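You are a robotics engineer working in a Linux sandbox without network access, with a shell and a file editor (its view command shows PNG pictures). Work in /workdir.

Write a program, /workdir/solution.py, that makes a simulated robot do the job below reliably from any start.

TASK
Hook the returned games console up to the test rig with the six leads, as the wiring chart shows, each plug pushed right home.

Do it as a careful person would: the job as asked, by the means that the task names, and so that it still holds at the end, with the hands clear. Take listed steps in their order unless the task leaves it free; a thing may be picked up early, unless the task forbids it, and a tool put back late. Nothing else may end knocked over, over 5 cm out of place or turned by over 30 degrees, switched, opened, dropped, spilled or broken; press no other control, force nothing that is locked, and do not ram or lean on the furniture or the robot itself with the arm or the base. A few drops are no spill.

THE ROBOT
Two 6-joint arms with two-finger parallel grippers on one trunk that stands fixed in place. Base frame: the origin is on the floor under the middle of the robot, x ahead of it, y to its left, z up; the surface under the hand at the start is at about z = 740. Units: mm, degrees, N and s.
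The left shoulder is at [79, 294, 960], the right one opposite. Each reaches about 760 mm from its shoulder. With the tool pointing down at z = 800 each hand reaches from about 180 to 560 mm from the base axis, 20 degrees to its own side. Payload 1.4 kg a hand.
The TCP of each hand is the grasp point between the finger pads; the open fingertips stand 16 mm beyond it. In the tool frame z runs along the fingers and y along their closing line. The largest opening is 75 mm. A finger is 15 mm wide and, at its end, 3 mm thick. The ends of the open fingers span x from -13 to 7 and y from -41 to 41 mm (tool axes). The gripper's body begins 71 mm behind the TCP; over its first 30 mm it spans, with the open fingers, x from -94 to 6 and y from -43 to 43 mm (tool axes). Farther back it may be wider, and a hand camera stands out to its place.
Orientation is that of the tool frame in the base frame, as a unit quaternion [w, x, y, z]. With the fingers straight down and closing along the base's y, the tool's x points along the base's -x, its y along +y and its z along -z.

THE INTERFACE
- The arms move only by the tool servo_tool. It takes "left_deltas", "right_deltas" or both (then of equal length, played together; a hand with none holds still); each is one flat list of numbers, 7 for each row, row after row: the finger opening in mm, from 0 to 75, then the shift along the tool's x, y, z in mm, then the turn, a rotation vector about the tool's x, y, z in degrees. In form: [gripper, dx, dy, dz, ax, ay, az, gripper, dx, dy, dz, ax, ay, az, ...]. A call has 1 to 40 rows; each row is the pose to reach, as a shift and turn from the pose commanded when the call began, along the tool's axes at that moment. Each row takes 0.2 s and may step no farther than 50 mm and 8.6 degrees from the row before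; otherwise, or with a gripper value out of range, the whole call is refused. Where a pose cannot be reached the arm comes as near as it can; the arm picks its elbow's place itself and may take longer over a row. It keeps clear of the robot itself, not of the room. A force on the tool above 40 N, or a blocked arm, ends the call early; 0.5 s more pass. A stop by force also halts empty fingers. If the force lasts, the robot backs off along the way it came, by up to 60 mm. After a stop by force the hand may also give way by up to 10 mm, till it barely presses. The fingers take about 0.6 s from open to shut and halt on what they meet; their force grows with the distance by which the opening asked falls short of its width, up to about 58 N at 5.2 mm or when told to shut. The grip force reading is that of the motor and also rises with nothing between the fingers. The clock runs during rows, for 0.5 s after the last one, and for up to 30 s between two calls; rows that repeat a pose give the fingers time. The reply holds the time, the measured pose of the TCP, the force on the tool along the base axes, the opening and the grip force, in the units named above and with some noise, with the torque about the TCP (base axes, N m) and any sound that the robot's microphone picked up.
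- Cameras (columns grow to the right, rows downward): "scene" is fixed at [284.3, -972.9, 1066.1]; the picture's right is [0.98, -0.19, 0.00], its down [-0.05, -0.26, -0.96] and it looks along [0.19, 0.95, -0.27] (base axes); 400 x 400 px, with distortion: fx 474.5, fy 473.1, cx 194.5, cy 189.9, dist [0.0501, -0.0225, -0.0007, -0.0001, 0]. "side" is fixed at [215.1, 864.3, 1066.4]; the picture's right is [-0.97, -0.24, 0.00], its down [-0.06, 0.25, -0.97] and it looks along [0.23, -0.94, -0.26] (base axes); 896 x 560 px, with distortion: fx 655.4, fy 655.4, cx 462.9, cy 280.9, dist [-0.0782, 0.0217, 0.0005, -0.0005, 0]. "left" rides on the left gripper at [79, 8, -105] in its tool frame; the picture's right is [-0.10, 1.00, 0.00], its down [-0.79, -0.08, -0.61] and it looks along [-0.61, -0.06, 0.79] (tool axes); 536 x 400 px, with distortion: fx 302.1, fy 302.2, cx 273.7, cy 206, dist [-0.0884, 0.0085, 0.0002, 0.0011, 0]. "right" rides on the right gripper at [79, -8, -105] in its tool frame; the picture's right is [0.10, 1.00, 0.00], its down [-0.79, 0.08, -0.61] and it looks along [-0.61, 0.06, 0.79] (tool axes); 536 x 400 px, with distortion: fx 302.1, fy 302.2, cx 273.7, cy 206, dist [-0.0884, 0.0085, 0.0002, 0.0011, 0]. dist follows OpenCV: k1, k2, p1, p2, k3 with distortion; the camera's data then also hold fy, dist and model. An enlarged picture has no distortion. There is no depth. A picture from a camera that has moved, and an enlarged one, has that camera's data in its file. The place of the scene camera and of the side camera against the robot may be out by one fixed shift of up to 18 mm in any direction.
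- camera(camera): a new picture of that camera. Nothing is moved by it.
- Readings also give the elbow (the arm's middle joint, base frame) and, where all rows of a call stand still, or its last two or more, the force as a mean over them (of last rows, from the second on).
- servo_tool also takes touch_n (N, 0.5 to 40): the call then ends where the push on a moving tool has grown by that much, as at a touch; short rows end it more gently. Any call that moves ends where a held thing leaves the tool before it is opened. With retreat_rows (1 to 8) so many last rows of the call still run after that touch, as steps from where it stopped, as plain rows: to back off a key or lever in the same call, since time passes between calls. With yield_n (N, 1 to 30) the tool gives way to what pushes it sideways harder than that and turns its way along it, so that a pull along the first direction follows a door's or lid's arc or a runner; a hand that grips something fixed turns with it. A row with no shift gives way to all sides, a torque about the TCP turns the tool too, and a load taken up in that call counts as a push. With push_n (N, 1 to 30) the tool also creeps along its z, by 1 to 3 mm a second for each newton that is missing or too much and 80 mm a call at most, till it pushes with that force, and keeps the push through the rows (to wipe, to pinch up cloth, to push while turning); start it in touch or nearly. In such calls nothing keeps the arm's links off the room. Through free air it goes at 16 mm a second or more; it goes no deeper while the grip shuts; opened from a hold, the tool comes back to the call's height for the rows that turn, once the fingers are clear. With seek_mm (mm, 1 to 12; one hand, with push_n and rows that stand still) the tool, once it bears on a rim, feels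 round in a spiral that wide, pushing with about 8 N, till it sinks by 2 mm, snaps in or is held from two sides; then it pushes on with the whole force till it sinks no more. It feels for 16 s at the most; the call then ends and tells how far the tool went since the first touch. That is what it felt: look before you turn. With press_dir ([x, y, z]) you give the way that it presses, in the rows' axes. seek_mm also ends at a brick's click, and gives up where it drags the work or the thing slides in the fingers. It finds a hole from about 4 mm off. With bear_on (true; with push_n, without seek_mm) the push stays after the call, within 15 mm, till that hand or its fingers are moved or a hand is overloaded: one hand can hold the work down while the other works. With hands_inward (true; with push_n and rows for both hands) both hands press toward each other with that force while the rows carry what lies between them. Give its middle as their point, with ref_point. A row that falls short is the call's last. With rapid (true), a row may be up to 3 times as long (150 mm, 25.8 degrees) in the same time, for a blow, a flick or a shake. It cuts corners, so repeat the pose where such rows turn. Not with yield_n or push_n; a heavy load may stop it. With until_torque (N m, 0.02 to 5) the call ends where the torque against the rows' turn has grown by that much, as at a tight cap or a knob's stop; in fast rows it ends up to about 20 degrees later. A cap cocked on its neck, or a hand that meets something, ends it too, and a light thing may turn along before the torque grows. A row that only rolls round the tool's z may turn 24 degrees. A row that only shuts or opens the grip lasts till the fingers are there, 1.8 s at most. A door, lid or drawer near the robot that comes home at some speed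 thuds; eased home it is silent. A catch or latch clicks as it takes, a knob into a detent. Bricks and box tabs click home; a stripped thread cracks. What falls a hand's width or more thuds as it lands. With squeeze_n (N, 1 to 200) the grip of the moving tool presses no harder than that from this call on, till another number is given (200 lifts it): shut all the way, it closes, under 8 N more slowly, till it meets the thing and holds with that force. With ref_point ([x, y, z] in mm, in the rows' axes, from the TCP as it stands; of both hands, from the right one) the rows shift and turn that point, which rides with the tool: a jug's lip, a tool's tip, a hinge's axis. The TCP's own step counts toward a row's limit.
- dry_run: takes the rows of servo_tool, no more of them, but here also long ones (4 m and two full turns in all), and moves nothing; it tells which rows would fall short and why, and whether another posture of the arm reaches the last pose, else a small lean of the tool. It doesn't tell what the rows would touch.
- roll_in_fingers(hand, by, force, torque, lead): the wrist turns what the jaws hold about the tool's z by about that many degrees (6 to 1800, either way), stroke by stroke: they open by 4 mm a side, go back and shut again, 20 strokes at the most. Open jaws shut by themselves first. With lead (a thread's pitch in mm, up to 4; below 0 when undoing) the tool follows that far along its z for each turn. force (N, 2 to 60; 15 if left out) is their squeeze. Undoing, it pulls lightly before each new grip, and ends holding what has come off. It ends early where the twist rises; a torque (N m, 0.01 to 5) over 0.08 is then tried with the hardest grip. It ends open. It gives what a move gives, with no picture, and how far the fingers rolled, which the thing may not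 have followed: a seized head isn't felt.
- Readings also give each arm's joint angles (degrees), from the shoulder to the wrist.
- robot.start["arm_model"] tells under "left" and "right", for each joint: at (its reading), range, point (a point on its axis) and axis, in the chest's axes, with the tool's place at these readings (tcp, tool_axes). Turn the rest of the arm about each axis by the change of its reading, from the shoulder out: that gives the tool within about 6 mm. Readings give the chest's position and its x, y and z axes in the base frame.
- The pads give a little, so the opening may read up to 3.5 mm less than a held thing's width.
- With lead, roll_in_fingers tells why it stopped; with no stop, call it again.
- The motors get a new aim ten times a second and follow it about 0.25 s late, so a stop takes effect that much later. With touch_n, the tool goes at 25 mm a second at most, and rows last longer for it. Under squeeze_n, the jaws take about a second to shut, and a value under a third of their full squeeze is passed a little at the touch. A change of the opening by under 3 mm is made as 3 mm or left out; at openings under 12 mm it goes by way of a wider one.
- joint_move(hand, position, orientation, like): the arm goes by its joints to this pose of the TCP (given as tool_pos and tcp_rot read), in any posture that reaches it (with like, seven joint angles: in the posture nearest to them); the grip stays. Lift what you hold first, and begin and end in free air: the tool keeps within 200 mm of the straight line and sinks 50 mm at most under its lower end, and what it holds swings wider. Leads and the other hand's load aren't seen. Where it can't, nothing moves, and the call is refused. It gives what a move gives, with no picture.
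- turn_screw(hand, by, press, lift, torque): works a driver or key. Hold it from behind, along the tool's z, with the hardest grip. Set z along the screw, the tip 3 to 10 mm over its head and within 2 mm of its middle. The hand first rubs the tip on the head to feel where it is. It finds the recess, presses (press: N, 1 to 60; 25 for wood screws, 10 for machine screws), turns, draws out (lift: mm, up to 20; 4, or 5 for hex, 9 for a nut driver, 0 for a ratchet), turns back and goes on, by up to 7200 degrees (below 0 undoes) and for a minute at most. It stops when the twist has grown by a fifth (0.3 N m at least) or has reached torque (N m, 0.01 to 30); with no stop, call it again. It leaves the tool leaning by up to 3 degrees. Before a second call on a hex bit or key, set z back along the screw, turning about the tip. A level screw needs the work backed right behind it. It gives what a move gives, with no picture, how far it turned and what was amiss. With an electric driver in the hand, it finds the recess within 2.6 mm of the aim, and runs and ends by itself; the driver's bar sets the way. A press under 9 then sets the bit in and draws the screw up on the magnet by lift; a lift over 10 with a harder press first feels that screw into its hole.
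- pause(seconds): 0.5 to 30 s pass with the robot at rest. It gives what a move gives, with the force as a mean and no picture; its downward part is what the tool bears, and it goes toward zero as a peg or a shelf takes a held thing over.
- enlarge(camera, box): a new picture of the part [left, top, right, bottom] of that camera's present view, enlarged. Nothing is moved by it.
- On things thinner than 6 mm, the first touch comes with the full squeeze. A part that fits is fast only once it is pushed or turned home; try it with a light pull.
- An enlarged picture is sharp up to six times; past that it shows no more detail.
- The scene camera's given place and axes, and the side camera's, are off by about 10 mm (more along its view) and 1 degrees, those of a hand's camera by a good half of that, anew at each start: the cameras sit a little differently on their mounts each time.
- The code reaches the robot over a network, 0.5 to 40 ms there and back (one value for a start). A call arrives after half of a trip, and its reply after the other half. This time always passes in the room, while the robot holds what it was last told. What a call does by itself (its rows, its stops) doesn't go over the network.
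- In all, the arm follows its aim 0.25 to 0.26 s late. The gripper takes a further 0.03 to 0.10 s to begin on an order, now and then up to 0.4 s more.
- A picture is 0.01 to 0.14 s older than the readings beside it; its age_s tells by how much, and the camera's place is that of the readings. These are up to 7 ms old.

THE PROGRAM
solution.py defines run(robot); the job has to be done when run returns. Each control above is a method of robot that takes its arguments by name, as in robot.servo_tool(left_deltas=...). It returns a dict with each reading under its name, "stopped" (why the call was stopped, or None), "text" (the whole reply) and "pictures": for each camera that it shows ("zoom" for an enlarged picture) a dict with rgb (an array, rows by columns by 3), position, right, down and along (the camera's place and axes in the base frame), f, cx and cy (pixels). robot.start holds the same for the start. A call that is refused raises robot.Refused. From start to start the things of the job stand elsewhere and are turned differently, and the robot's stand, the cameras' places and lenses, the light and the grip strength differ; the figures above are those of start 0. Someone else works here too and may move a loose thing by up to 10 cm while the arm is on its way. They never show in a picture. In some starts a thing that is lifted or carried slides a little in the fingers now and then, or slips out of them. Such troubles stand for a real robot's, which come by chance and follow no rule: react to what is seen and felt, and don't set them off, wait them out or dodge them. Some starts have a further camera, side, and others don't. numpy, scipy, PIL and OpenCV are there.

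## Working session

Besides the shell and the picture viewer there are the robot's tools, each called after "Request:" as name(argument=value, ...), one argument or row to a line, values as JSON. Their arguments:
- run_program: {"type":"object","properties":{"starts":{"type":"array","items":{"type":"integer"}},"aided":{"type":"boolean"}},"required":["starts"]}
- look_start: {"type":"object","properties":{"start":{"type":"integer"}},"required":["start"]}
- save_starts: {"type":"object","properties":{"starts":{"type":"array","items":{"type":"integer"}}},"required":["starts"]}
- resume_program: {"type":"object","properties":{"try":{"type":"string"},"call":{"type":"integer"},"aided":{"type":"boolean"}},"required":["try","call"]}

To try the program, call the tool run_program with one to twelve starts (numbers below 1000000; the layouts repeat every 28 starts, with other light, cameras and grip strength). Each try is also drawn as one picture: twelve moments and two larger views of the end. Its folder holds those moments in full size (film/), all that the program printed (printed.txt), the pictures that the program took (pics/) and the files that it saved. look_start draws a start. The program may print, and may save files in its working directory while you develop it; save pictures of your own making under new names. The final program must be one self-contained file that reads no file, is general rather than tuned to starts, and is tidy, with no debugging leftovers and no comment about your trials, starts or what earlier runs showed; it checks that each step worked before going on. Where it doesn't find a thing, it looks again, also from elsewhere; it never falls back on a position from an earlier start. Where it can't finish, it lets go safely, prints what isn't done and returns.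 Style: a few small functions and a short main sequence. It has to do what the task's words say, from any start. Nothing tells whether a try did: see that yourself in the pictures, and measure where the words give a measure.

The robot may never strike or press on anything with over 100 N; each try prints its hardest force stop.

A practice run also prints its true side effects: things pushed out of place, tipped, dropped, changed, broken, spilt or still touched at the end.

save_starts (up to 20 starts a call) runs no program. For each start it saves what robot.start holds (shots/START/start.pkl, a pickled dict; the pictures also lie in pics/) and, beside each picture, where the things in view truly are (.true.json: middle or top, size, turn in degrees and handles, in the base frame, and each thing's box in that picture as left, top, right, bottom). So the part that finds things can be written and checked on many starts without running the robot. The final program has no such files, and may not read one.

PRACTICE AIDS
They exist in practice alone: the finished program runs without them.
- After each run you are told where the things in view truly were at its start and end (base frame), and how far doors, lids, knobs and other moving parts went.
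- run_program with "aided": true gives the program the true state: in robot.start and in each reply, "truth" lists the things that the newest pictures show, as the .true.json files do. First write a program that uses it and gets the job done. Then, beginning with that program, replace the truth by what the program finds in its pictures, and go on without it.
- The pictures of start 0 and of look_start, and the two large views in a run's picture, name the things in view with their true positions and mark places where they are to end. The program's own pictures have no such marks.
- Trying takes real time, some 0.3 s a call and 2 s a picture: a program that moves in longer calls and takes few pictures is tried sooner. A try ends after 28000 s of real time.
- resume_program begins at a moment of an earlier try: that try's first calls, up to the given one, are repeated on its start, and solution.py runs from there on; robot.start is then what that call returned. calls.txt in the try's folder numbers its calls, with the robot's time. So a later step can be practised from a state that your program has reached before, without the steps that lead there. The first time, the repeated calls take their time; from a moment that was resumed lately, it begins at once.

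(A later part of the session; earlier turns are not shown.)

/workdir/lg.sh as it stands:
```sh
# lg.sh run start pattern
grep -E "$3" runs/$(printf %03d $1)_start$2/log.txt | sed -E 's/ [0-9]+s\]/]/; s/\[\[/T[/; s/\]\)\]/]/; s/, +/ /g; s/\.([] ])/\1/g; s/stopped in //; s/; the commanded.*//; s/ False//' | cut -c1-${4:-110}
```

```bash
cd /workdir; sh lg.sh 28 45 '^\[(45[5-9]|46[0-9]|47[0-2]|49[2-9]|50[0-2]|52[0-9]|53[0-4]|55[4-7]) ' 170
```

```text
[455] plug [507.7 -154 746.6] 90.39 [0.2 0.2 0 -0 -0.2 -0.2] 0.97
[455] == blue USB 2 [507.7 -154 ] 90.39
[455] plan USB 2 25 0
[455] hold -4 (-12 0 25) 4.45
[456] line [-1.6 0.9 8.6] [-0 1 -0.1 -1.6 0.4 -0.2]
[457] line [2 -3.8 -5.1] [0.3 0.2 -0.1 -0.8 -0.2 -0.2]
[458] line [-0.3 2.8 9.5] [0.1 1.5 0 -2 0.2 -0.2]
[459] plug [508.6 -155.1 746.4] 90.46 [-1 -0.9 -0.2 -0.2 -0.2 0.1] 0.97
[460] down -7 [3.2 3.9 18.8] room 4.45
[460] CROWDED something is in the fingers' way
[461] hold -4 (-12 0 25) 4.45
[464] plug [507.5 -153.8 746.6] 90.56 [-4.5 0.6 1.6 0.3 0.2 -4.4] 0.97
[464] tail 0.9 1
[464] hold -4 (-12 0 25) 4.45
[465] line [2.2 1.5 -11.3] [-0.2 0 -0 -0.5 -0.3 -0.2]
[466] plug [507.7 -154 746.4] 90.43 [-0.3 -0.1 -0.2 -0.3 0.3 -0.1] 0.97
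[466] hold 12 (-9 0 25) 8.5
[466] PULL blue [507.9 -186 ] [486.3 -198.5] 21.54 34.83 -36.69 -35.51
[467] line [1.1 -1.3 -1.7] [0.1 -0.2 -0.1 0 -0.1 0.1]
[468] plug [506.2 -155.3 746.7] 90.2 [-1.3 1.5 0.3 -0.4 0 -0.2] 0.92
[469] down -7 [0.8 -0.1 0.7] room 8.5
[470] down 5 [1.3 -7.8 0.8] room 8.5
[471] width -11.7
[492] blue [(1.73 498 -614 -90) (1.16 487 -156 89)]
[492] ends [(407.2255867357303) (304.65864257684507)] -44.23 -37.39
[492] try blue [487 -156.2] 90.0
[492] hold -4 (0 0 25) 11.93
[495] plug [483 -136.8 735.8] 93.9 [17.6 6.4 -9.2 -0.6 -4 8.9] 0.66
[495] tail 0.94 2
[495] hold -4 (0 0 25) 12.39
[496] line [-0.5 0.3 -1 ] [0.1 -0.2 -0.2 0.2 -0 0.1]
[497] plug [485.3 -134.1 729.6] 93.35 [2.1 -2.4 -6.4 -0.1 0.3 -0.5] 0.67
[497] == blue USB 2 [485.3 -134.1] 93.35
[497] plan USB 2 25 0
[497] hold -4 (0 0 25) 10.59
[498] line [-9.3 -2.4 21.4] [0.1 1.3 1 -1.3 0.1 -0.4]
[499] line [-9.3 -1.1 18 ] [0.2 2.8 1.1 -2.8 0.9 -1 ]
[500] line [-8.4 0.3 15 ] [0.2 4.3 1.8 -4.3 1.5 -1.2]
[500] FAILED connect the hand is held back
[522] plug [489.5 -146.2 738.8] 92.01 [3.6 5.1 -6.2 -2.2 -6.5 6.9] 0.58
[522] tail 0.91 2
[522] hold -4 (0 0 25) 8.25
[523] line [-0.6 0.1 0.4] [0.1 0.1 -0.6 0.5 -0 -0.1]
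[524] plug [489.1 -143.5 736.6] 90.92 [2.5 0.3 -2.5 0.4 -1.1 -1.1] 0.61
[524] == blue USB 2 [489.1 -143.5] 90.92
[524] plan USB 2 25 0
[524] hold -4 (0 0 25) 9.59
[525] line [-4.9 -0.4 14.4] [0.1 1.6 0.1 -1 0.6 -0.3]
[526] line [-10 -2.2 7.5] [0.1 2.4 0.8 -2.5 0.6 -0.4]
[527] line [-10.5 -2.6 6.8] [0 3.3 1 -4 0.2 -0.7]
[528] plug [491.9 -138.8 736.9] 92.64 [4.6 -2.8 -0.4 -1.3 -1.1 1.7] 0.52
[529] down -7 [-4.4 18.3 16.8] room 9.59
[529] CROWDED something is in the fingers' way
[530] hold -4 (0 0 25) 9.59
[533] plug [495.8 -149.9 741.7] 89.26 [2.4 -1.4 -3.3 0.7 0.2 4.3] 0.57
[533] tail 0.97 1
[533] hold -4 (0 0 25) 4.51
[534] line [1.5 0.9 -22.4] [-0.2 1.8 0.3 -2.5 -0.3 -0.2]
[534] FAILED connect the hand is held back
[556] plug [491.2 -151.5 743.3] 90.64 [0.9 4.4 -1.7 -2.4 -0.5 5.6] 0.64
[556] tail 0.92 1
[556] hold -4 (0 0 25) 7.89
[557] line [2.1 1.3 -24.3] [-0.1 1.8 0.2 -2.5 0 -0.4]
[557] FAILED find_plug the hand is held back
[557] try blue [505.5 -615.7] -90.0
[557] hold -4 (12 0 25) 6.16
```

```bash
cd /workdir; ls; wc -l src/*; cat mk.sh; cat src/a_head.py src/b_view.py
```

```text
__pycache__
a5.py
ba.py
ba2.py
base.py
core.py
dbg.py
ds.py
ds2.py
ds3.py
ds4.py
ds5.py
dv.py
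e1.py
e10.py
e11.py
e12.py
e13.py
e14.py
e14b.py
e15.py
e16.py
e2.py
e3.py
e4.py
e5.py
e6.py
e7.py
e8.py
e8_base.py
e9.py
harness.py
lg.py
lg.sh
lint.py
mk.sh
mont.py
o1.py
o2.py
o3.py
ov.py
pics
pv.py
rp.py
runs
sh.py
shots
sm.py
solution.py
src
src_old1
src_old2
src_old3
src_old4
start0
sv.py
t1.py
t10.py
t11.py
t12.py
t13.py
t14.py
t15.py
t16.py
t17.py
t18.py
t19.py
t2.py
t20.py
t21.py
t22.py
t23.py
t24.py
t25.py
t26.py
t27.py
t28.py
t29.py
t3.py
t30.py
t31.py
t32.py
t33.py
t34.py
t35.py
t36.py
t37.py
t3a.py
t4.py
t5.py
t6.py
t7.py
t8.py
t9.py
tmp
vw.py
x_common.py
   87 src/a_head.py
   56 src/b_view.py
   97 src/c_face.py
  114 src/d_plug.py
   45 src/d_spot.py
  197 src/e_hand.py
  100 src/f_find.py
  148 src/g_pick.py
  208 src/h_dock.py
  186 src/z_main.py
 1238 total
cat src/[a-y]_*.py > core.py
if [ "$1" = final ]; then cat core.py src/z_main.py | grep -v '# DEV$' > solution.py; exit; fi
cat core.py ${1:-src/z_main.py} harness.py > solution.py
if [ -n "$2" ]; then echo "REPLAY=('/workdir/runs/$2',$3)" >> solution.py; fi
python3 -m py_compile solution.py
"""Wire the games console to the test rig with the six leads.

Lengths are in mm, angles in degrees, poses are 4 x 4 matrices.  A plug's frame has its origin in the middle of the
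body's front, x toward the tip and z up.  A socket's frame has its origin on the box's face, x into the box, z up.
"""
import itertools
from collections import namedtuple
from contextlib import suppress

import cv2
import numpy as np
from PIL import Image, ImageDraw, ImageFont
from scipy.spatial.transform import Rotation

Lead = namedtuple("Lead", "name hand body tip hole cable")
Socket = namedtuple("Socket", "face y lead label light_label")

# body: length, width, height; tip: its length; hole: width and height, or a diameter; cable: its length
BLACK = Lead("black", "left", (32, 13, 13), 10, (7.0,), 370)
RED = Lead("red", "left", (34, 21, 12), 9, (15.6, 6.1), 366)
GREEN = Lead("green", "left", (28, 12, 12), 14, (4.9,), 288)
WHITE = Lead("white", "right", (32, 17, 10), 9, (13.8, 6.2), 280)
BLUE = Lead("blue", "right", (32, 17, 10), 9, (13.8, 6.2), 370)
YELLOW = Lead("yellow", "right", (30, 15, 14), 14, (13.5, 9.6), 375)
LEADS = (BLACK, RED, GREEN, WHITE, BLUE, YELLOW)

# The wiring chart, with each socket's place along the console's face or along the row of the rig's boxes.
SOCKETS = (
    Socket("console", 115, BLACK, "DC IN", False), Socket("rig", 412, BLACK, "DC OUT", True),
    Socket("console", 69, RED, "VIDEO", False), Socket("rig", 307.2, RED, "VIDEO IN", True),
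    Socket("console", 23, GREEN, "AUDIO", False), Socket("rig", 232, GREEN, "AUDIO IN", True),
    Socket("console", -23, WHITE, "USB 1", False), Socket("rig", -210.2, WHITE, "DRIVE", False),
    Socket("console", -69, BLUE, "USB 2", False), Socket("rig", -310, BLUE, "STICK", True),
    Socket("console", -115, YELLOW, "NET", False), Socket("rig", -412, YELLOW, "NET IN", True),
)
LETTER_WIDTH = {" ": 3.26, "I": 3.26, "1": 6.55, "2": 6.55, "T": 7.2, "E": 7.85, "S": 7.85, "V": 7.85, "O": 9.15}
BENCH = 740
SOCKET_HEIGHT = 34


class Setback(Exception):
    """A step didn't work out."""


class Crowded(Setback):
    """A plug can't be gripped where it lies."""


def check(condition, trouble, kind=Setback):
    if not condition:
        raise kind(trouble)


# ---------------------------------------------------------------- geometry

def pose(shift=(0, 0, 0), turn=(0, 0, 0)):
    T = np.eye(4)
    T[:3, :3] = Rotation.from_rotvec(np.radians(turn)).as_matrix()
    T[:3, 3] = shift
    return T


def offset(A, B):
    """The shift and turn that lead from pose A to pose B, in A's axes."""
    D = np.linalg.solve(A, B)
    return np.r_[D[:3, 3], np.degrees(Rotation.from_matrix(D[:3, :3]).as_rotvec())]


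def moved(T, step):
    return T @ pose(step[:3], step[3:])


def apply(T, points):
    return np.asarray(points, float) @ T[:3, :3].T + T[:3, 3]


def unit(v):
    return v / (np.linalg.norm(v, axis=-1, keepdims=True) + 1e-12)


def heading(T):
    return np.degrees(np.arctan2(T[1, 0], T[0, 0]))


def grid(us, vs):
    return np.meshgrid(np.asarray(us, float), np.asarray(vs, float))


# ---------------------------------------------------------------- pictures

class View:
    """A picture with its camera, and a mask of what hides the scene in it."""

    def __init__(self, picture):
        self.rgb = cv2.GaussianBlur(picture["rgb"].astype(np.float32), (0, 0), 0.6)
        axes = Rotation.from_matrix(np.array([picture[k] for k in ("right", "down", "along")]).T)
        self.camera = pose(picture["position"], np.degrees(axes.as_rotvec()))
        self.focus = np.array([picture["f"], picture.get("fy", picture["f"])])
        self.centre = np.array([picture["cx"], picture["cy"]])
        self.dist = np.asarray(picture.get("dist", np.zeros(5)), float)
        self.clear = np.ones(self.rgb.shape[:2], np.uint8)

    @property
    def eye(self):
        return self.camera[:3, 3]

    def pixel(self, points):
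        d = (points - self.eye) @ self.camera[:3, :3]
        x, y = np.moveaxis(np.clip(d[..., :2] / np.maximum(d[..., 2:], 1), -1.8, 1.8), -1, 0)
        k1, k2, p1, p2, _ = self.dist
        r2 = x * x + y * y
        k = 1 + k1 * r2 + k2 * r2 * r2
        bent = [x * k + 2 * p1 * x * y + p2 * (r2 + 2 * x * x), y * k + 2 * p2 * x * y + p1 * (r2 + 2 * y * y)]
        return np.stack(bent, -1) * self.focus + self.centre

    def scale(self, point):
        """Pixels to the millimetre at that point."""
        return self.focus[0] / ((point - self.eye) @ self.camera[:3, 2])

    def sample(self, pixels):
        """The colours at these pixels, and whether each is a clear sight of the scene."""
        u, v = pixels[..., 0].astype(np.float32), pixels[..., 1].astype(np.float32)
        return (cv2.remap(self.rgb, u, v, cv2.INTER_LINEAR, borderMode=cv2.BORDER_REPLICATE),
                cv2.remap(self.clear, u, v, cv2.INTER_NEAREST) > 0)

    def hide(self, corners):
        """Mask the convex solid with these corners."""
        cv2.fillConvexPoly(self.clear, cv2.convexHull(np.round(self.pixel(corners)).astype(np.int32)), 0)


def solve_pose(view, start, prior, spread, points, pixels, normals, noise):
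    """The pose near the prior at which each model point lies on its pixel, as measured along its normal."""
    def misses(x):
        return ((view.pixel(apply(moved(prior, x), points)) - pixels) * normals).sum(1) / noise

    x = offset(prior, start)
    for width in (30, 10, 5, 3, 2, 2):
        r = misses(x)
        J = np.array([misses(x + 0.01 * e) - r for e in np.eye(6)]).T / 0.01
        weighted = J.T / (1 + (r / width) ** 2)
        x = x - np.linalg.solve(weighted @ J + np.diag(np.power(spread, -2.0)), weighted @ r + x / np.square(spread))
    return moved(prior, x), np.abs(misses(x))
```

```bash
cd /workdir; cat src/e_hand.py
```

```text
# ---------------------------------------------------------------- arms

JOINTS = [0, 1, 3, 4, 5, 6]
FRICTION = np.array([0.26, 0.95, 0.55, 0.35, 0.4, 0.33])  # how far each joint trails its aim
RUN_UP = np.array([1.3, 3, 2.6, 1.8, 1.6, 1.5])  # how far each joint has to turn till it trails steadily
STIFFNESS = np.array([80, 80, 80, 10, 10, 10])  # N m to the radian
FINGER = ((16, -7, 2.6), (0, -17, 5.2), (-16, -29, 9.2), (-52, -57, 23), (-71, -94, 25))  # z, front x, thickness
FINGER_BACK = 6.5
FINGERTIP = 16.5  # how far below the TCP the leaning fingers end
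TILT = 25  # the fingers' forward lean on a plug, which keeps them off the boxes


def tool_at(point, yaw=0.0, tilt=0.0):
    return pose(point, (0, 0, yaw)) @ pose(turn=(0, 180 - tilt, 0))


def finger_pieces(opening, margin):
    """The corners of convex pieces that make up the fingers, in the tool's frame."""
    for side, ends in itertools.product((-1, 1), zip(FINGER, FINGER[1:])):
        yield np.array([(x, side * (opening / 2 + y), z + margin) for z, front, thick in ends
                        for x in (front - margin, FINGER_BACK + margin) for y in (-margin, thick + margin)])


class Hand:
    """One arm with its gripper and camera.  Its poses are those that the motors read."""

    def __init__(self, robot, side):
        self.robot, self.side, self.sign = robot, side, 1 if side == "left" else -1
        self.model = {key: np.array(value, float) for key, value in robot.start["arm_model"][side].items()}
        self.chest = np.round(robot.start["chest position"])
        self.snaps, self.grip, self.lag, self.drive = 0, 75, np.zeros(6), np.zeros(6)
        self.read(robot.start)
        self.aim, self.aim_known = self.tool, False
        self.lens = View(robot.start["pictures"][side])
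        self.told_mount = self.mount = None
        self.bench, self.faces, self.turns = None, {}, {}

    def call(self, control, **arguments):
        try:
            reply = getattr(self.robot, control)(**arguments)
        except self.robot.Refused as refusal:
            raise Setback(str(refusal)) from refusal
        self.snaps += "snap" in str(reply.get("heard"))
        if reply.get('heard'): say('  HEARD', control, reply['heard'])  # DEV
        return reply

    def read(self, reply):
        w, x, y, z = reply[self.side + "_tcp_rot"]
        self.tool = pose(reply[self.side + "_tool_pos"], np.degrees(Rotation.from_quat([x, y, z, w]).as_rotvec()))
        self.force = np.array(reply[self.side + "_wrist_force"])  # DEV
        self.opening = reply[self.side + "_width"]
        self.posture = list(reply[self.side + "_joint angles"])
        self.joints = np.array(self.posture)[JOINTS]
        self.stopped = reply.get("stopped") or "out of reach" in reply.get("text", "")
        self.reply = reply  # DEV

    def forward(self, joints):
        """The tool's pose at these joint angles, and how it shifts and turns for a degree of each."""
        T, axes, pivots = pose(self.chest), [], []
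        for k, angle in zip(JOINTS, joints):
            axis, pivot = unit(self.model["axis"][k]), self.model["point"][k]
            axes.append(T[:3, :3] @ axis)
            pivots.append(apply(T, pivot))
            T = T @ pose(pivot, axis * (angle - self.model["at"][k])) @ pose(-pivot)
        T = T @ pose(self.model["tcp"], np.degrees(Rotation.from_matrix(self.model["tool_axes"].T).as_rotvec()))
        return T, np.c_[np.radians(np.cross(axes, T[:3, 3] - pivots)), axes].T

    def inverse(self, tool):
        joints = self.joints.copy()
        for _ in range(30):
            T, J = self.forward(joints)
            step = np.linalg.lstsq(J, (offset(T, tool).reshape(2, 3) @ T[:3, :3].T).ravel(), rcond=None)[0]
            joints += step * min(1, 20 / (abs(step).max() + 1e-9))
            if abs(step).max() < 1e-3:
                break
        return (joints + 180) % 360 - 180

    def jump(self, tool):
        """Go by the joints, in free air."""
        x, y, z, w = Rotation.from_matrix(tool[:3, :3]).as_quat().tolist()
        self.read(self.call("joint_move", hand=self.side, position=tool[:3, 3].tolist(), orientation=[w, x, y, z],
                            like=self.posture))
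        self.aim, self.aim_known = tool, not self.stopped

    def send(self, *aims, speed=150, grip=None, wait=0, may_stop=False):
        """Lead the arm's aim through these poses."""
        self.grip = self.grip if grip is None else grip
        path = [self.aim]
        for aim in aims:
            start, step = path[-1], offset(path[-1], aim)
            rows = int(max(np.linalg.norm(step[:3]) / (0.2 * speed), np.linalg.norm(step[3:]) / max(8, speed / 30))) + 1
            path += [moved(start, step * (k + 1) / rows) for k in range(rows)]
        path = path[1:] + path[-1:] * wait
        for first in range(0, len(path), 40):
            part = path[first:first + 40]
            rows = [float(value) for aim in part for value in (self.grip, *offset(self.aim, aim))]
            self.read(self.call("servo_tool", **{self.side + "_deltas": rows}, rapid=speed > 250))
            self.aim = part[-1]
            if self.stopped:
                say('  STOP', self.reply['stopped'], [l for l in self.reply['text'].split('\n') if 'out of reach' in l])  # DEV
                self.aim, self.aim_known = self.tool, False
                check(may_stop, "the arm was stopped")
                return

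    def rise(self):
        """Go up into free air, and there make sure of the aim."""
        if self.aim[2, 3] < 830:
            self.send(pose((0, 0, 850 - self.aim[2, 3])) @ self.aim, may_stop=True)
        if not self.aim_known:
            with suppress(Setback):
                self.jump(pose((0, 0, np.clip(870 - self.tool[2, 3], -10, 15))) @ self.tool)

    def travel(self, tool, may_stop=False):
        """Rise and go to a pose with open fingers, turning the way round that the wrist can."""
        self.rise()
        midway = self.forward((self.joints + self.inverse(tool)) / 2)[0]
        midway[:3, 3] = (self.aim + tool)[:3, 3] / 2
        self.send(midway, tool, speed=240, grip=75, may_stop=may_stop)

    def strain(self, tool):
        """By how many degrees a joint would leave its handy range at this pose; below 0 where there's some to spare."""
        joints, (low, high) = self.inverse(tool), self.model["range"][JOINTS].T
        if abs(offset(self.forward(joints)[0], tool)).max() > 1:
            return 99
        return max(24 - joints[2], joints[2] - high[2] + 15, *(low + 3 - joints), *(joints - high + 3))

    def can_reach(self, tool):
        return self.strain(tool) < 0

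    def line_up(self, tool, run, within, tries):
        """Come to rest at a pose after a run, so that each joint's friction is taken up for going on that way."""
        goal, lag = self.inverse(tool), self.lag - self.drive
        run_up = goal - self.inverse(pose(np.negative(run)) @ tool)
        drive, run_up = np.sign(run_up) * FRICTION, np.sign(run_up) * np.maximum(abs(run_up), RUN_UP)
        self.lag, self.drive = lag + drive, drive
        for _ in range(tries):
            self.send(*(self.forward(goal + self.lag - share * run_up)[0] for share in (1, 1, *np.linspace(1, 0, 9))))
            error, miss = goal - self.inverse(self.tool), self.tool[:3, 3] - tool[:3, 3]
            self.lag += np.clip(error, -1.5, 1.5) * np.clip(abs(error) / 0.3, 0.5, 1)
            say('   line', miss, self.lag - self.drive)  # DEV
            if np.linalg.norm(np.cross(miss, unit(run))) < within and np.linalg.norm(miss) < 3 * within:
                break
        if np.linalg.norm(miss) > 14:
            self.lag = lag + drive
            raise Setback("the hand is held back")

    def aim_for(self, tool, push=(0, 0, 0), point=(0, 0, 0)):
        """The aim that brings the lined-up tool to a pose, and makes a point of it push there with a force."""
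        joints = self.inverse(tool)
        wrench = np.r_[push, np.cross(tool[:3, :3] @ point, push) * np.radians(1)]
        torque = np.degrees(self.forward(joints)[1].T @ wrench) / 1000
        return self.forward(joints + self.lag + np.degrees(torque / STIFFNESS))[0]

    def relax(self):
        """Stop pushing on what the tool holds or touches."""
        self.send(self.forward(self.inverse(self.tool) + self.lag - self.drive)[0], speed=240, may_stop=True)

    def view(self, picture):
        """A picture of this hand's camera, with the fingers masked."""
        view = View(picture)
        if self.mount is None:
            self.told_mount = self.mount = np.linalg.solve(self.tool, view.camera)
        view.tool = view.camera @ np.linalg.inv(self.told_mount)
        view.camera = view.tool @ self.mount
        for piece in (*finger_pieces(self.opening, 0.3), corners((-94, -62, -85), (9, 62, -58))):
            view.hide(apply(view.tool, piece))
        return view

    def look(self, at=None, span=0):
        """The camera's whole view, or an enlarged one that reaches span mm to each side of a point."""
        if at is None:
            return self.view(self.call("camera", camera=self.side)["pictures"][self.side])
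        self.lens.camera, size = self.tool @ self.mount, np.array(self.lens.rgb.shape[1::-1])
        half = size / 2 * np.clip(2 * span * self.lens.scale(at) / size[0], 1 / 6, 0.98)
        middle = np.clip(self.lens.pixel(at), half, size - half)
        box = np.round(np.r_[middle - half, middle + half]).astype(int).tolist()
        return self.view(self.call("enlarge", camera=self.side, box=box)["pictures"]["zoom"])

    def find_fingertips(self, views):
        """Learn where the camera sits against the open fingers, from views in which only they stay the same."""
        slopes, angles = grid(np.arange(-0.42, 0.42, 0.001), np.radians(np.arange(24, 40, 0.05)))
        rays = np.stack([-np.sin(angles), slopes, np.cos(angles)], -1)
        image = np.max([v.sample(v.pixel(v.eye + 99 * rays @ v.tool[:3, :3].T))[0].mean(2) for v in views], 0)
        dark = image < (np.median(image) + np.percentile(image, 2)) / 2
        tips = []
        for columns in (slopes[0] < 0, slopes[0] >= 0):
            _, parts = cv2.connectedComponents(np.uint8(dark & columns))
            finger = parts == np.bincount(parts[-1][parts[-1] > 0]).argmax()
            row = np.argmax(finger.sum(1) > 6) + 20
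            tips.append((angles[row, 0], slopes[row][finger[row]].mean()))
        (angle, slope), (skew, spread) = np.mean(tips, 0), np.subtract(tips[1], tips[0])
        sight = np.array([-np.sin(angle), slope, np.cos(angle)])
        self.mount = pose(turn=-np.degrees(skew / spread) * sight) @ self.mount
        self.mount[:3, 3] = (FINGER_BACK, 0, 11.3) - sight * (self.opening + 2.9) / spread
        say('camera roll', -np.degrees(skew / spread), self.mount[:3, 3] - self.told_mount[:3, 3])  # DEV
        self.bench = np.median(views[1].rgb[:150].reshape(-1, 3), 0)
```

```bash
cd /workdir; cat src/g_pick.py
```

```text
# ---------------------------------------------------------------- picking up

def steps(xs=(0,), ys=(0,), zs=(0,), pitches=(0,), yaws=(0,)):
    return np.array(list(itertools.product(xs, ys, zs, (0,), pitches, yaws)), float)


def level(plug):
    return pose(plug[:3, 3], (0, 0, heading(plug)))


def rear(lead, plug):
    return apply(plug, (-lead.body[0], 0, 0))


def clearance(cables, point):
    """How far a point lies from the nearest of these points on the bench."""
    return np.linalg.norm(np.reshape(cables, (-1, 2)) - point[:2], axis=1).min(initial=99)


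def hold_on(lead, back=-4, opening=0, lean=0, yaw=0, tilt=TILT):
    """The tool's pose in a plug's frame, with the fingertips as low as its underside, so far back from its rear."""
    rise = FINGERTIP + opening / 4 * abs(np.sin(np.radians(lean)))
    under = pose((-lead.body[0] - back, 0, -lead.body[2] / 2), (0, 0, yaw))
    return under @ pose(turn=(lean, 0, 0)) @ tool_at((0, 0, rise), 0, tilt)


def plan_hold(hand, lead, plug, back, opening, *angles):
    """The most upright hold on a lying plug within the arm's reach, and the room that it leaves to the boxes."""
    fingers = np.vstack([np.linspace(piece[:4], piece[4:], 8).reshape(-1, 3) for piece in finger_pieces(opening, 0)])
    options = []
    for lean, yaw, tilt in itertools.product(*angles):
        hold = hold_on(lead, back, opening, lean, yaw, tilt)
        points = apply(level(plug) @ hold, fingers)
        room = room_before_boxes(hand, points[points[:, 2] < plug[2, 3] + 55]).min()
        options.append((abs(lean) + min(1.3 * abs(yaw), 33) + tilt + 3 * max(0, 4 - room), hold, room))
        PX.info[id(hold)] = lean, yaw, tilt  # DEV
    for _, hold, room in sorted(options, key=lambda option: option[0]):
        if all(hand.can_reach(pose((0, 0, z)) @ level(plug) @ hold) for z in (0, 90)):
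            say('  hold', back, PX.info[id(hold)], room)  # DEV
            return hold, room
    return None, -np.inf


def plan_grip(hand, lead, plug, tilt=TILT):
    leans, yaws = (0, -6, 6, -12, 12), (0, -12, 12, -22, 22)
    return plan_hold(hand, lead, plug, -4, lead.body[1] + 16, leans, yaws, (tilt, TILT + 10))


def plan_pinch(hand, lead, plug, back=12):
    return plan_hold(hand, lead, plug, back, 18, (0, -9, 9, -18, 18), (0, -15, 15, 180), (TILT, TILT + 10))


def tool_over(hand, lead, plug, height):
    """The tool's pose at that height over a grip on a plug or a pinch of its cable, kept off the boxes."""
    hold = plan_grip(hand, lead, plug)[0]
    hold = plan_pinch(hand, lead, plug)[0] if hold is None else hold
    check(hold is not None, "the plug is out of reach")
    return pose((min(0, room_before_boxes(hand, plug[:3, 3]) - 45), 0, height)) @ level(plug) @ hold


def see_lying(hand, lead, plug, span, reach, turn):
    """A closer look at a plug that lies within reach and turn of this pose.

    Gives its pose, the share of its outline that is seen, and how clearly its cable is seen to leave at the rear.
    """
    view = hand.look(apply(plug, (-lead.body[0] / 2, 0, 0)), span)
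    tries = steps(range(-reach - 2, reach + 3, 2), range(-reach, reach + 1, 2), yaws=(-4, 0, 4) if turn > 3 else (0,))
    seen, share = fit_plug(view, lead, plug, (reach + 2, reach, 5, turn, turn, 1.7 * turn), tries, hand.bench)
    say('  plug', seen[:3, 3], heading(seen), offset(plug, seen), share)  # DEV
    check(share > 0.45, "no plug is seen there")
    return seen, share, cable_behind(view, lead, seen)


def hover(hand, lead, plug):
    """Go over a plug that lies about there and find it again from close by."""
    for _ in range(2):
        hand.travel(tool_over(hand, lead, plug, 90) @ pose((15, 0, 0)))
        near = [spot for _, spot in spot_plugs(hand.look(), lead) if np.linalg.norm(spot[:3, 3] - plug[:3, 3]) < 45]
        plug, share, cable = see_lying(hand, lead, (near + [plug])[0], 60, 10, 3.5)
        say('  tail', cable, len(near))  # DEV
        check(share + abs(cable) > 1.25, "what lies there isn't the plug")
        if cable > 0:
            hand.grip = lead.body[1] + 30
            hand.line_up(tool_over(hand, lead, plug, 60), (6, 0, -35), 1.5, 1)
            return see_lying(hand, lead, plug, 50, 8, 2)[0]
        plug = level(plug) @ pose((-lead.body[0], 0, 0), (0, 0, 180))
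    raise Setback("it's unclear which way the plug points")


def close_on(hand, lead, plug, hold, room, opening, leeway):
    """Lower the fingers to the bench at a hold on the plug and shut them.  Gives the plug's pose in the tool's frame."""
    hand.grip, down = opening, np.array([0.17 if room > 10 else 0.43, 0, -1])
    hand.line_up(pose(-18 * down) @ level(plug) @ hold, 35 * down, 1.5, 3)
    plug = see_lying(hand, lead, plug, 36, 6, 1.5)[0]
    for depth in (-7, 5, 9, 13):
        hand.send(hand.aim_for(pose(depth * down) @ level(plug) @ hold), speed=30)
        _, aside, high = offset(pose(min(depth, 0) * down) @ level(plug), hand.tool)[:3] - hold[:3, 3]
        say('  down', depth, np.r_[_, aside, high], 'room', room)  # DEV
        check(abs(aside) < leeway and high < leeway + 2, "something is in the fingers' way", Crowded)
        if depth > 0 and high + depth > 2.5:
            break
    held = np.linalg.solve(hand.tool, plug)
    hand.send(hand.aim, grip=0, wait=3)
    say('  width', hand.opening - lead.body[1])  # DEV
    return held


def grips(hand, lead):
    return -3 < hand.opening - lead.body[1] < 1


def pick_up(hand, lead, plug, tilt):
    """Take the plug that lies there by its sides.  Gives its pose in the tool's frame."""
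    hold, room = plan_grip(hand, lead, plug, tilt)
    check(room > -2, "there is no room for the fingers", Crowded)
    held = close_on(hand, lead, plug, hold, room, lead.body[1] + 16, 4.5)
    check(grips(hand, lead), "the plug isn't squarely between the fingers", Crowded)
    hand.send(pose((0, 0, 75)) @ hand.aim, speed=100)
    middle, way = apply(held, (-lead.body[0] / 2, 0, 0)) * (1, 0, 1), unit(held[:3, 0] * (1, 0, 1))
    return pose(middle + way * lead.body[0] / 2, (0, np.degrees(np.arctan2(-way[2], way[0])), 0))


def see_held(hand, lead, held, spread, tries):
    """The held plug's pose in the tool's frame, near the supposed one."""
    check(grips(hand, lead), "the plug has slipped")
    view = hand.look(apply(hand.tool @ held, (-10, 0, 0)), 30)
    plug, share = fit_plug(view, lead, view.tool @ held, spread, tries, hand.bench)
    say('  held', offset(view.tool @ held, plug), share, 'w', hand.opening - lead.body[1])  # DEV
    return np.linalg.solve(view.tool, plug) if share > 0.4 else held


def let_go(hand):
    """Open the fingers a little and draw them up and away."""
    if hand.grip == 0:
        hand.send(hand.aim, grip=hand.opening + 10, wait=2, may_stop=True)
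    if hand.aim[2, 3] < 820:
        up = (0, 0, 1) - hand.aim[2, 1] * hand.aim[:3, 1]
        hand.send(pose(30 * up - (6, 0, 0)) @ hand.aim, pose((850 - hand.aim[2, 3]) * up - (20, 0, 0)) @ hand.aim,
                  speed=100, may_stop=True)


def put_back(hand, place):
    """Lay the held plug where the tool took it up."""
    off_boxes = pose((-max(0, 80 - room_before_boxes(hand, hand.tool[:3, 3])), 0, 0)) @ hand.aim
    over = pose((min(0, off_boxes[0, 3] - place[0, 3]), 0, 75)) @ place
    hand.send(off_boxes, pose((0, 0, over[2, 3] - off_boxes[2, 3])) @ off_boxes, over, pose((0, 0, -70)) @ over, speed=120)
```

```bash
cd /workdir; cat src/h_dock.py
```

```text
# ---------------------------------------------------------------- plugging in

FAR, NEAR, STEADY = (24, (12, 12, 8, 1.5, 1.5, 3)), (8, (4, 4, 4, 0.7, 0.7, 0.7)), (4, (1.5, 1.5, 1.5, 0.3, 0.3, 0.3))
PRESSED = {"console": (16, (8, 3, 2, 0.4, 0.6, 2)), "rig": (12, (4, 3, 2, 0.4, 0.6, 0.6))}


class Dock:
    """A socket and the hand that serves it.  Places are those of the held plug's tip in the socket's frame.

    The motors read the tool's turn wrongly by some degrees.  The face's seen turn tells by how much, so turns are
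    reckoned from it, while shifts go along the base's axes, to which the boxes stand square.
    """

    def __init__(self, hand, socket):
        self.hand, self.socket, self.lead = hand, socket, socket.lead
        self.held, self.home, self.tilt, self.roll = None, False, TILT, 0

    @property
    def origin(self):
        return self.hand.faces[self.socket.face] + (0, self.socket.y, 0)

    @property
    def turn(self):
        return self.hand.turns[self.socket.face]

    def plan(self):
        """Lean the hand as much as the arm needs to reach the socket: sideways for a round tip, else forward."""
        for k in range(3):
            self.tilt, self.roll = (TILT, -13 * k * self.hand.sign) if len(self.lead.hole) == 1 else (TILT + 5 * k, 0)
            self.held = np.linalg.inv(hold_on(self.lead, tilt=self.tilt))
            if self.hand.can_reach(self.tool_for((self.lead.tip + 25, 0, 0))):
                break
        say('  plan', self.socket.label, self.tilt, self.roll)  # DEV

    def tip(self):
        return self.held @ pose((self.lead.tip, 0, 0))

    def tool_for(self, place, angles=(0, 0, 0)):
        square = pose(place, np.add(angles, (self.roll, 0, 0))) @ np.linalg.inv(self.tip())
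        tool = self.turn @ square
        tool[:3, 3] = self.origin + square[:3, 3]
        return tool

    def where(self):
        square = self.turn.T @ self.hand.tool
        square[:3, 3] = self.hand.tool[:3, 3] - self.origin
        return (square @ self.tip())[:3, 3]

    def frame(self, view):
        """Where the socket appears in a view."""
        return pose(view.tool[:3, 3]) @ self.turn @ pose(self.origin - view.tool[:3, 3])

    def see(self, reach, spread, least=4, view=None):
        """Look at the face again.  Tells whether enough of its marks were seen."""
        if view is None:
            view = self.hand.look()
            view.hide(apply(view.tool @ self.held, body_corners(self.lead, 0.5)))
        seen, count = fit_socket(view, self.socket, self.frame(view), spread, reach)
        say('  face', offset(self.frame(view), seen), count)  # DEV
        if count >= least:
            note_face(self.hand, view, self.socket, seen)
        return count >= least

    def line_up(self, place, within, tries):
        self.hand.line_up(self.tool_for(place), (18, 0, 0), within, tries)

    def aim(self, place, force=0.0, angles=(0, 0, 0)):
        return self.hand.aim_for(self.tool_for(place, angles), (force, 0, 0), self.tip()[:3, 3])

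    def see_held(self):
        """Find how the plug has turned between the pads."""
        self.held = see_held(self.hand, self.lead, self.held, (0.8, 0.2, 3.5, 4, 4.5, 0.3),
                             steps(zs=range(-6, 7), pitches=(-4, 0, 4)))


def inspect(dock):
    """Look at the socket with the open hand.  Gives the depth to which a plug's tip is in it, or None if it's empty."""
    hand, lead, face = dock.hand, dock.lead, dock.socket.face
    for x, y in ((-65, 0), (-85, -30), (-85, 30)):
        view = look_from(hand, dock.origin + (x, y, 68), TILT)
        if dock.see(24, (15, 15, 12, 2, 2, 3), 12, view) or dock.see(12, (5, 5, 5, 1, 1, 1.5), 4, view):
            view = hand.look(dock.origin - (12, 0, 0), 55)
            dock.see(*STEADY, view=view)
            hole = match_mark(view, dock.frame(view), dock.socket, marks(dock.socket)[0], 4, 0.3)
            if hole and hole[2] > 0.92:
                say('  INSPECT', dock.socket.label, dock.home, 'empty', hole[2])  # DEV
                return None
            home = dock.frame(view) @ pose(turn=(dock.roll, 0, 0))
            plug, share = fit_plug(view, lead, home, (8, 1.2, 1, 2 + abs(dock.roll), 0.8, 2),
                                   steps(range(2 - lead.tip, 2), range(-2, 3), range(-2, 3)), hand.bench)
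            say('  INSPECT', dock.socket.label, dock.home, offset(home, plug), share, 'hole', hole and round(float(hole[2]), 2))  # DEV
            if share > 0.63:
                return lead.tip + offset(home, plug)[0]
        elif y == 0 and not dock.home:
            find_face(hand, face, hand.faces[face])
    say('  INSPECT', dock.socket.label, dock.home, 'UNKNOWN')  # DEV
    return lead.tip if dock.home else None


def approach(dock):
    """Bring the lifted plug before its socket, turning it only when well off the boxes."""
    hand, ahead = dock.hand, dock.tool_for((-60, 0, 50))
    hand.send(pose((min(0, ahead[0, 3] - hand.aim[0, 3]), 0, 0)) @ hand.aim, ahead)
    dock.line_up((-35, 0, 28), 3, 2)
    dock.held = see_held(hand, dock.lead, dock.held, (5, 0.2, 1.5, 8, 2, 0.3),
                         steps(range(-9, 10), pitches=(-6, -3, 0, 3, 6)))
    check(dock.see(*FAR, least=6), "the socket isn't to be seen")
    dock.line_up((-16, 0, 16), 2, 2)
    dock.see(*NEAR)


def come_to(dock, place, within):
    """Line the tip up at a place as the camera sees it."""
    for _ in range(4):
        dock.line_up(place, within, 4)
        dock.see(*STEADY)
        say('  at', dock.where(), truth_near(dock))  # DEV
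        if np.linalg.norm((dock.where() - place)[1:]) < 1.3 * within:
            break


def feel_face(dock):
    """Touch the face over the socket, to learn how far the tip stands out."""
    come_to(dock, (-10, 0, 6), 1)
    dock.hand.send(dock.aim((2, 0, 6)), dock.aim((3.5, 0, 6), 3), speed=15, wait=1)
    dock.see(*NEAR)
    say('  TOUCH', dock.lead.name, dock.where(), truth_near(dock))  # DEV
    dock.held = dock.held @ pose((-dock.where()[0], 0, 0))
    dock.see_held()


def is_in(dock):
    return dock.where()[0] > 1.6 and np.linalg.norm(dock.where()[1:]) < 3


def enter(dock, y, z):
    """Set the tip to the hole with this offset and press lightly."""
    dock.hand.send(dock.aim((-12, *dock.where()[1:])), speed=120)
    come_to(dock, (-6, y, z), 0.5)
    stroke = [dock.aim((x, y, z)) for x in np.linspace(-6, 0.5, 5)]
    dock.hand.send(*stroke[1:], *(dock.aim((0.5 + force / 5, y, z), force) for force in range(1, 11)), wait=1)
    dock.see(*PRESSED[dock.socket.face])
    dock.see_held()
    say('  PECK', (y, z), dock.where(), truth_near(dock))  # DEV


def shove(dock, force, rock):
    """Push for a second while rocking the plug about its tip."""
    place = dock.where() + (3, 0, 0)
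    aims = [dock.aim(place, max(5, share * force), swing * rock)
            for share, swing in ((0.55, 1), (1, 1), (1, 0.3), (1, -0.6), (1, -1), (0.55, -0.5), (0, 0))]
    dock.hand.send(*aims, speed=740, may_stop=True)


def push_home(dock):
    """Push ever harder till the plug snaps in, or has come out of the hole."""
    hand, snaps = dock.hand, dock.hand.snaps
    for force in (15, 21, 27, 33, 39):
        for rock in (2 + force / 25) * np.eye(3):
            if hand.snaps == snaps:
                shove(dock, force, rock)
                if hand.stopped:
                    dock.see(*PRESSED[dock.socket.face])
                say('  shove', force, rock.argmax(), dock.where(), hand.snaps > snaps, truth_near(dock))  # DEV
                if not is_in(dock):
                    break
        dock.see(*PRESSED[dock.socket.face])
        say('  PUSH', force, dock.where(), hand.snaps > snaps, truth_near(dock))  # DEV
        if hand.snaps > snaps or not is_in(dock):
            break
        dock.see_held()


def plug_in(dock):
    """Bring the held plug to its socket and push it home."""
    hand, snaps, pushes = dock.hand, dock.hand.snaps, 0
    approach(dock)
    feel_face(dock)
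    for y, z in ((0, 0), (0, 0), (0, -1.2), (0, 1.2), (1.2, 0), (-1.2, 0), (0, -2.4), (0, 2.4)):
        enter(dock, y, z)
        if hand.snaps == snaps and is_in(dock):
            push_home(dock)
            pushes += 1
        dock.home = hand.snaps > snaps
        if dock.home or pushes == 2 or is_in(dock) and dock.where()[0] > 4.5:
            break
    check(dock.home or is_in(dock) and dock.where()[0] > 4.5, "the plug doesn't go in")


def push_again(dock, depth):
    """Grip a plug that stands part way in its socket afresh, and push it home."""
    hand, lead, snaps = dock.hand, dock.lead, dock.hand.snaps
    dock.plan()
    hand.grip = lead.body[1] + 16
    dock.line_up((depth - 10, 0, 35), 2, 2)
    dock.see(*NEAR)
    come_to(dock, (depth, 0, 0), 0.8)
    hand.send(hand.aim, grip=0, wait=3)
    check(grips(hand, lead), "the plug isn't squarely between the fingers")
    push_home(dock)
    dock.home = hand.snaps > snaps or dock.home and is_in(dock)


def truth_near(dock):  # DEV
    found = plugs_true(dock.hand.robot.last, dock.lead.name)  # DEV
    return [np.r_[c, (y + 180) % 360 - 180, t or 0] for c, y, t in found if np.linalg.norm(c - dock.hand.tool[:3, 3]) < 60]  # DEV
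```

```bash
cd /workdir; cat src/z_main.py
```

```text
# ---------------------------------------------------------------- the job

Job = namedtuple("Job", "hand lead docks cables")  # cables: points on the bench that the other leads take up


def ports(job):
    return [dock.origin for dock in job.docks if dock.home]


def first_end_first(job, ends):
    """A lead's ends in their order: the console's first, unless that leaves much slack or the other out of reach."""
    inner, outer = sorted(ends, key=lambda plug: plug[1, 3] * job.hand.sign)
    spans = [np.linalg.norm(dock.origin - (70, 0, 0) - other[:3, 3]) for dock, other in zip(job.docks, (outer, inner))]
    dragged = outer @ pose((min(0, job.lead.cable - spans[0]), 0, 0))
    handy = job.hand.strain(dragged @ hold_on(job.lead)) < 8
    say('  ends', spans, job.hand.strain(dragged @ hold_on(job.lead)), job.hand.strain(outer @ hold_on(job.lead)))  # DEV
    return [inner, outer] if handy and spans[0] + 120 > spans[1] else [outer, inner]


def find_plug(job, attempt):
    """Go over one of the lead's loose plugs and give its pose."""
    plugs = loose_plugs(job.hand, survey(job.hand, (0, 20, -20)[attempt % 3]), job.lead, ports(job))
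    if plugs and not ports(job):
        ends = first_end_first(job, both_ends(job.lead, plugs))
        plugs = ends + [plug for plug in plugs if not any(plug is end for end in ends)]
    for plug in plugs[:4]:
        with suppress(Setback):
            say('  try', job.lead.name, plug[:2, 3], heading(plug))  # DEV
            return hover(job.hand, job.lead, plug)
    raise Setback("no loose plug is to be seen")


def freer_place(job, plug):
    """A pose near a plug's where it would lie handier for the arm and clearer of the boxes and the other cables."""
    def worth(shift):
        place = pose(shift) @ plug
        room = room_before_boxes(hand, apply(place, body_corners(lead, tip=lead.tip))).min()
        tug = sum(np.linalg.norm(spot + shift - port) - max(np.linalg.norm(spot - port), 0.9 * lead.cable)
                  for port in ports(job))
        return (min(clearance(job.cables, spot + shift), 32) + 2 * min(room, 28) - 3 * max(0, tug)
                - 2 * max(-5, hand.strain(place @ hold_on(lead)))
                - 0.15 * np.linalg.norm(shift) - 0.25 * max(0, -shift @ plug[:3, 0]))

    hand, lead, spot = job.hand, job.lead, rear(job.lead, plug)
    shifts = [far * pose(turn=(0, 0, way))[:3, 0] for far in (25, 40, 55, 75) for way in range(0, 360, 30)]
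    return pose(max(shifts, key=worth)) @ plug


def pull_clear(job, plug, back=12):
    """Draw a plug to a freer place by its cable, pinched so far behind it."""
    hand, lead, plug = job.hand, job.lead, level(hover(job.hand, job.lead, plug))
    (hold, room), place = plan_pinch(hand, lead, plug, back), freer_place(job, plug)
    check(hold is not None, "the plug is out of reach")
    say('  PULL', lead.name, rear(lead, plug)[:2], rear(lead, place)[:2], clearance(job.cables, rear(lead, plug)), clearance(job.cables, rear(lead, place)), hand.strain(plug @ hold_on(lead)), hand.strain(place @ hold_on(lead)))  # DEV
    close_on(hand, lead, plug, hold, room, 18, 20)
    goal = place @ np.linalg.solve(plug, hand.aim)
    hand.send(pose((0, 0, 16)) @ hand.aim, pose((0, 0, 16)) @ goal, pose((0, 0, 4)) @ goal, speed=60)


def fill(job, attempt):
    """Take a loose plug to an empty socket; where that fails, leave it ready for another try."""
    hand, plug = job.hand, find_plug(job, attempt)
    dock = [dock for dock in job.docks if not dock.home][-1 if plug[1, 0] * hand.sign > 0 else 0]
    say('==', job.lead.name, dock.socket.label, plug[:2, 3], heading(plug))  # DEV
    dock.plan()
    try:
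        dock.held = pick_up(hand, job.lead, plug, dock.tilt)
    except Crowded:
        say('CROWDED', sys.exc_info()[1])  # DEV
        let_go(hand)
        return pull_clear(job, plug, (12, 22, 32)[attempt % 3])
    place = pose((0, 0, -75)) @ hand.aim
    try:
        plug_in(dock)
    except Setback:
        hand.relax()
        if hand.opening > 3:
            put_back(hand, place)
        raise
    hand.relax()


def tend(job, attempt):
    """Look at a lead's two sockets and do the next thing that they need.  Tells whether both plugs were home."""
    for dock in job.docks:
        depth = inspect(dock)
        dock.home = dock.home and depth is not None
        if depth is not None and (not dock.home or depth < job.lead.tip - 6):
            say('== again', dock.socket.label, depth)  # DEV
            push_again(dock, depth)
            job.hand.relax()
            return False
    if all(dock.home for dock in job.docks):
        return True
    fill(job, attempt)
    return False


def connect(job, attempts):
    """Work on a lead till both of its plugs are seen home.  Tells whether they already were."""
    for attempt in attempts:
        with suppress(Setback):
            if tend(job, attempt):
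                break
        let_go(job.hand)
    park(job.hand)
    return attempt == attempts[0]


def look_round(hands):
    """Learn how the cameras sit and find the boxes with each hand.  Gives the plugs that were seen of each lead."""
    guess, ends = np.array([535, -60, BENCH + SOCKET_HEIGHT]), {}
    for hand in hands.values():
        park(hand)
    for hand in hands.values():
        hand.find_fingertips([look_from(hand, (380, hand.sign * y, 880), -5) for y in (330, 200, 70)])
        check(find_face(hand, "rig", guess), "the rig isn't to be seen")
        guess = hand.faces["rig"]
        check(find_face(hand, "console", guess - (10, 0, 0)), "the console isn't to be seen")
        views = survey(hand)
        ends |= {lead: both_ends(lead, loose_plugs(hand, views, lead)) for lead in LEADS if lead.hand == hand.side}
        park(hand)
    return ends


def bow(one, other):
    """Points along the bow in which a lead's cable lies when it's plugged into these two docks."""
    half, turn = (one.origin - other.origin)[1] / 2, np.linspace(-0.2, np.pi + 0.2, 50)
    deep = np.sqrt(max(0, 2 * ((one.lead.cable + 6) / np.pi) ** 2 - half ** 2))
    return (one.origin + other.origin)[:2] / 2 + np.c_[-40 - deep * np.sin(turn), half * np.cos(turn)]


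def lane(ends):
    """Points along a lead that lies stretched out between these ends."""
    return np.linspace(ends[0][:2, 3], ends[1][:2, 3], 50) if ends else np.zeros((50, 2))


def plan_jobs(docks, ends):
    """The leads in the order that keeps the plugs clearest of other cables, and else from the middle outward."""
    def crowding(lead, cable, room):
        return sum(max(0, room - clearance(cable, rear(lead, plug))) ** 2 for plug in ends[lead])

    def cost(first, later):
        inward = 0 < pairs[later][0].socket.y / pairs[first][0].socket.y < 1
        return (crowding(later, bows[first], 40) + 8 * crowding(first, lane(ends[later]), first.body[1] / 2 + 16)
                + 120 * inward)

    pairs = {lead: [dock for dock in docks if dock.lead is lead] for lead in LEADS}
    bows = {lead: bow(*pairs[lead]) for lead in LEADS}
    costs = {pair: cost(*pair) for pair in itertools.permutations(LEADS, 2)}
    order = min(itertools.permutations(LEADS), key=lambda leads: sum(map(costs.get, itertools.combinations(leads, 2))))
    say('order', [lead.name for lead in order])  # DEV
    return [Job(pairs[lead][0].hand, lead, pairs[lead], [bows[first] for first in order[:k]])
            for k, lead in enumerate(order)]


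def make_room(job, ends):
    """Draw this lead's plugs aside where an earlier lead's cable would come to lie over them."""
    covered = [plug for plug in ends[job.lead] if clearance(job.cables, rear(job.lead, plug)) < 18]
    job.cables.extend(lane(ends[lead]) for lead in LEADS if lead is not job.lead)
    for plug in covered:
        with suppress(Setback):
            say('== room', job.lead.name, plug[:2, 3])  # DEV
            pull_clear(job, plug)
        let_go(job.hand)
        park(job.hand)


def run(robot):
    hands = {side: Hand(robot, side) for side in ("left", "right")}
    docks = [Dock(hands[socket.lead.hand], socket) for socket in SOCKETS]
    with suppress(Setback):
        ends = look_round(hands)
        jobs = plan_jobs(docks, ends)
        for job in jobs:
            make_room(job, ends)
        for first in range(0, 24, 6):
            untouched = [connect(job, range(first, first + 6)) for job in jobs]
            say('seated', sum(dock.home for dock in docks))  # DEV
            if all(untouched):
                break
    for dock in docks:
        if not dock.home:
            print(f"Not done: the {dock.lead.name} plug isn't home in {dock.socket.label}.")
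```

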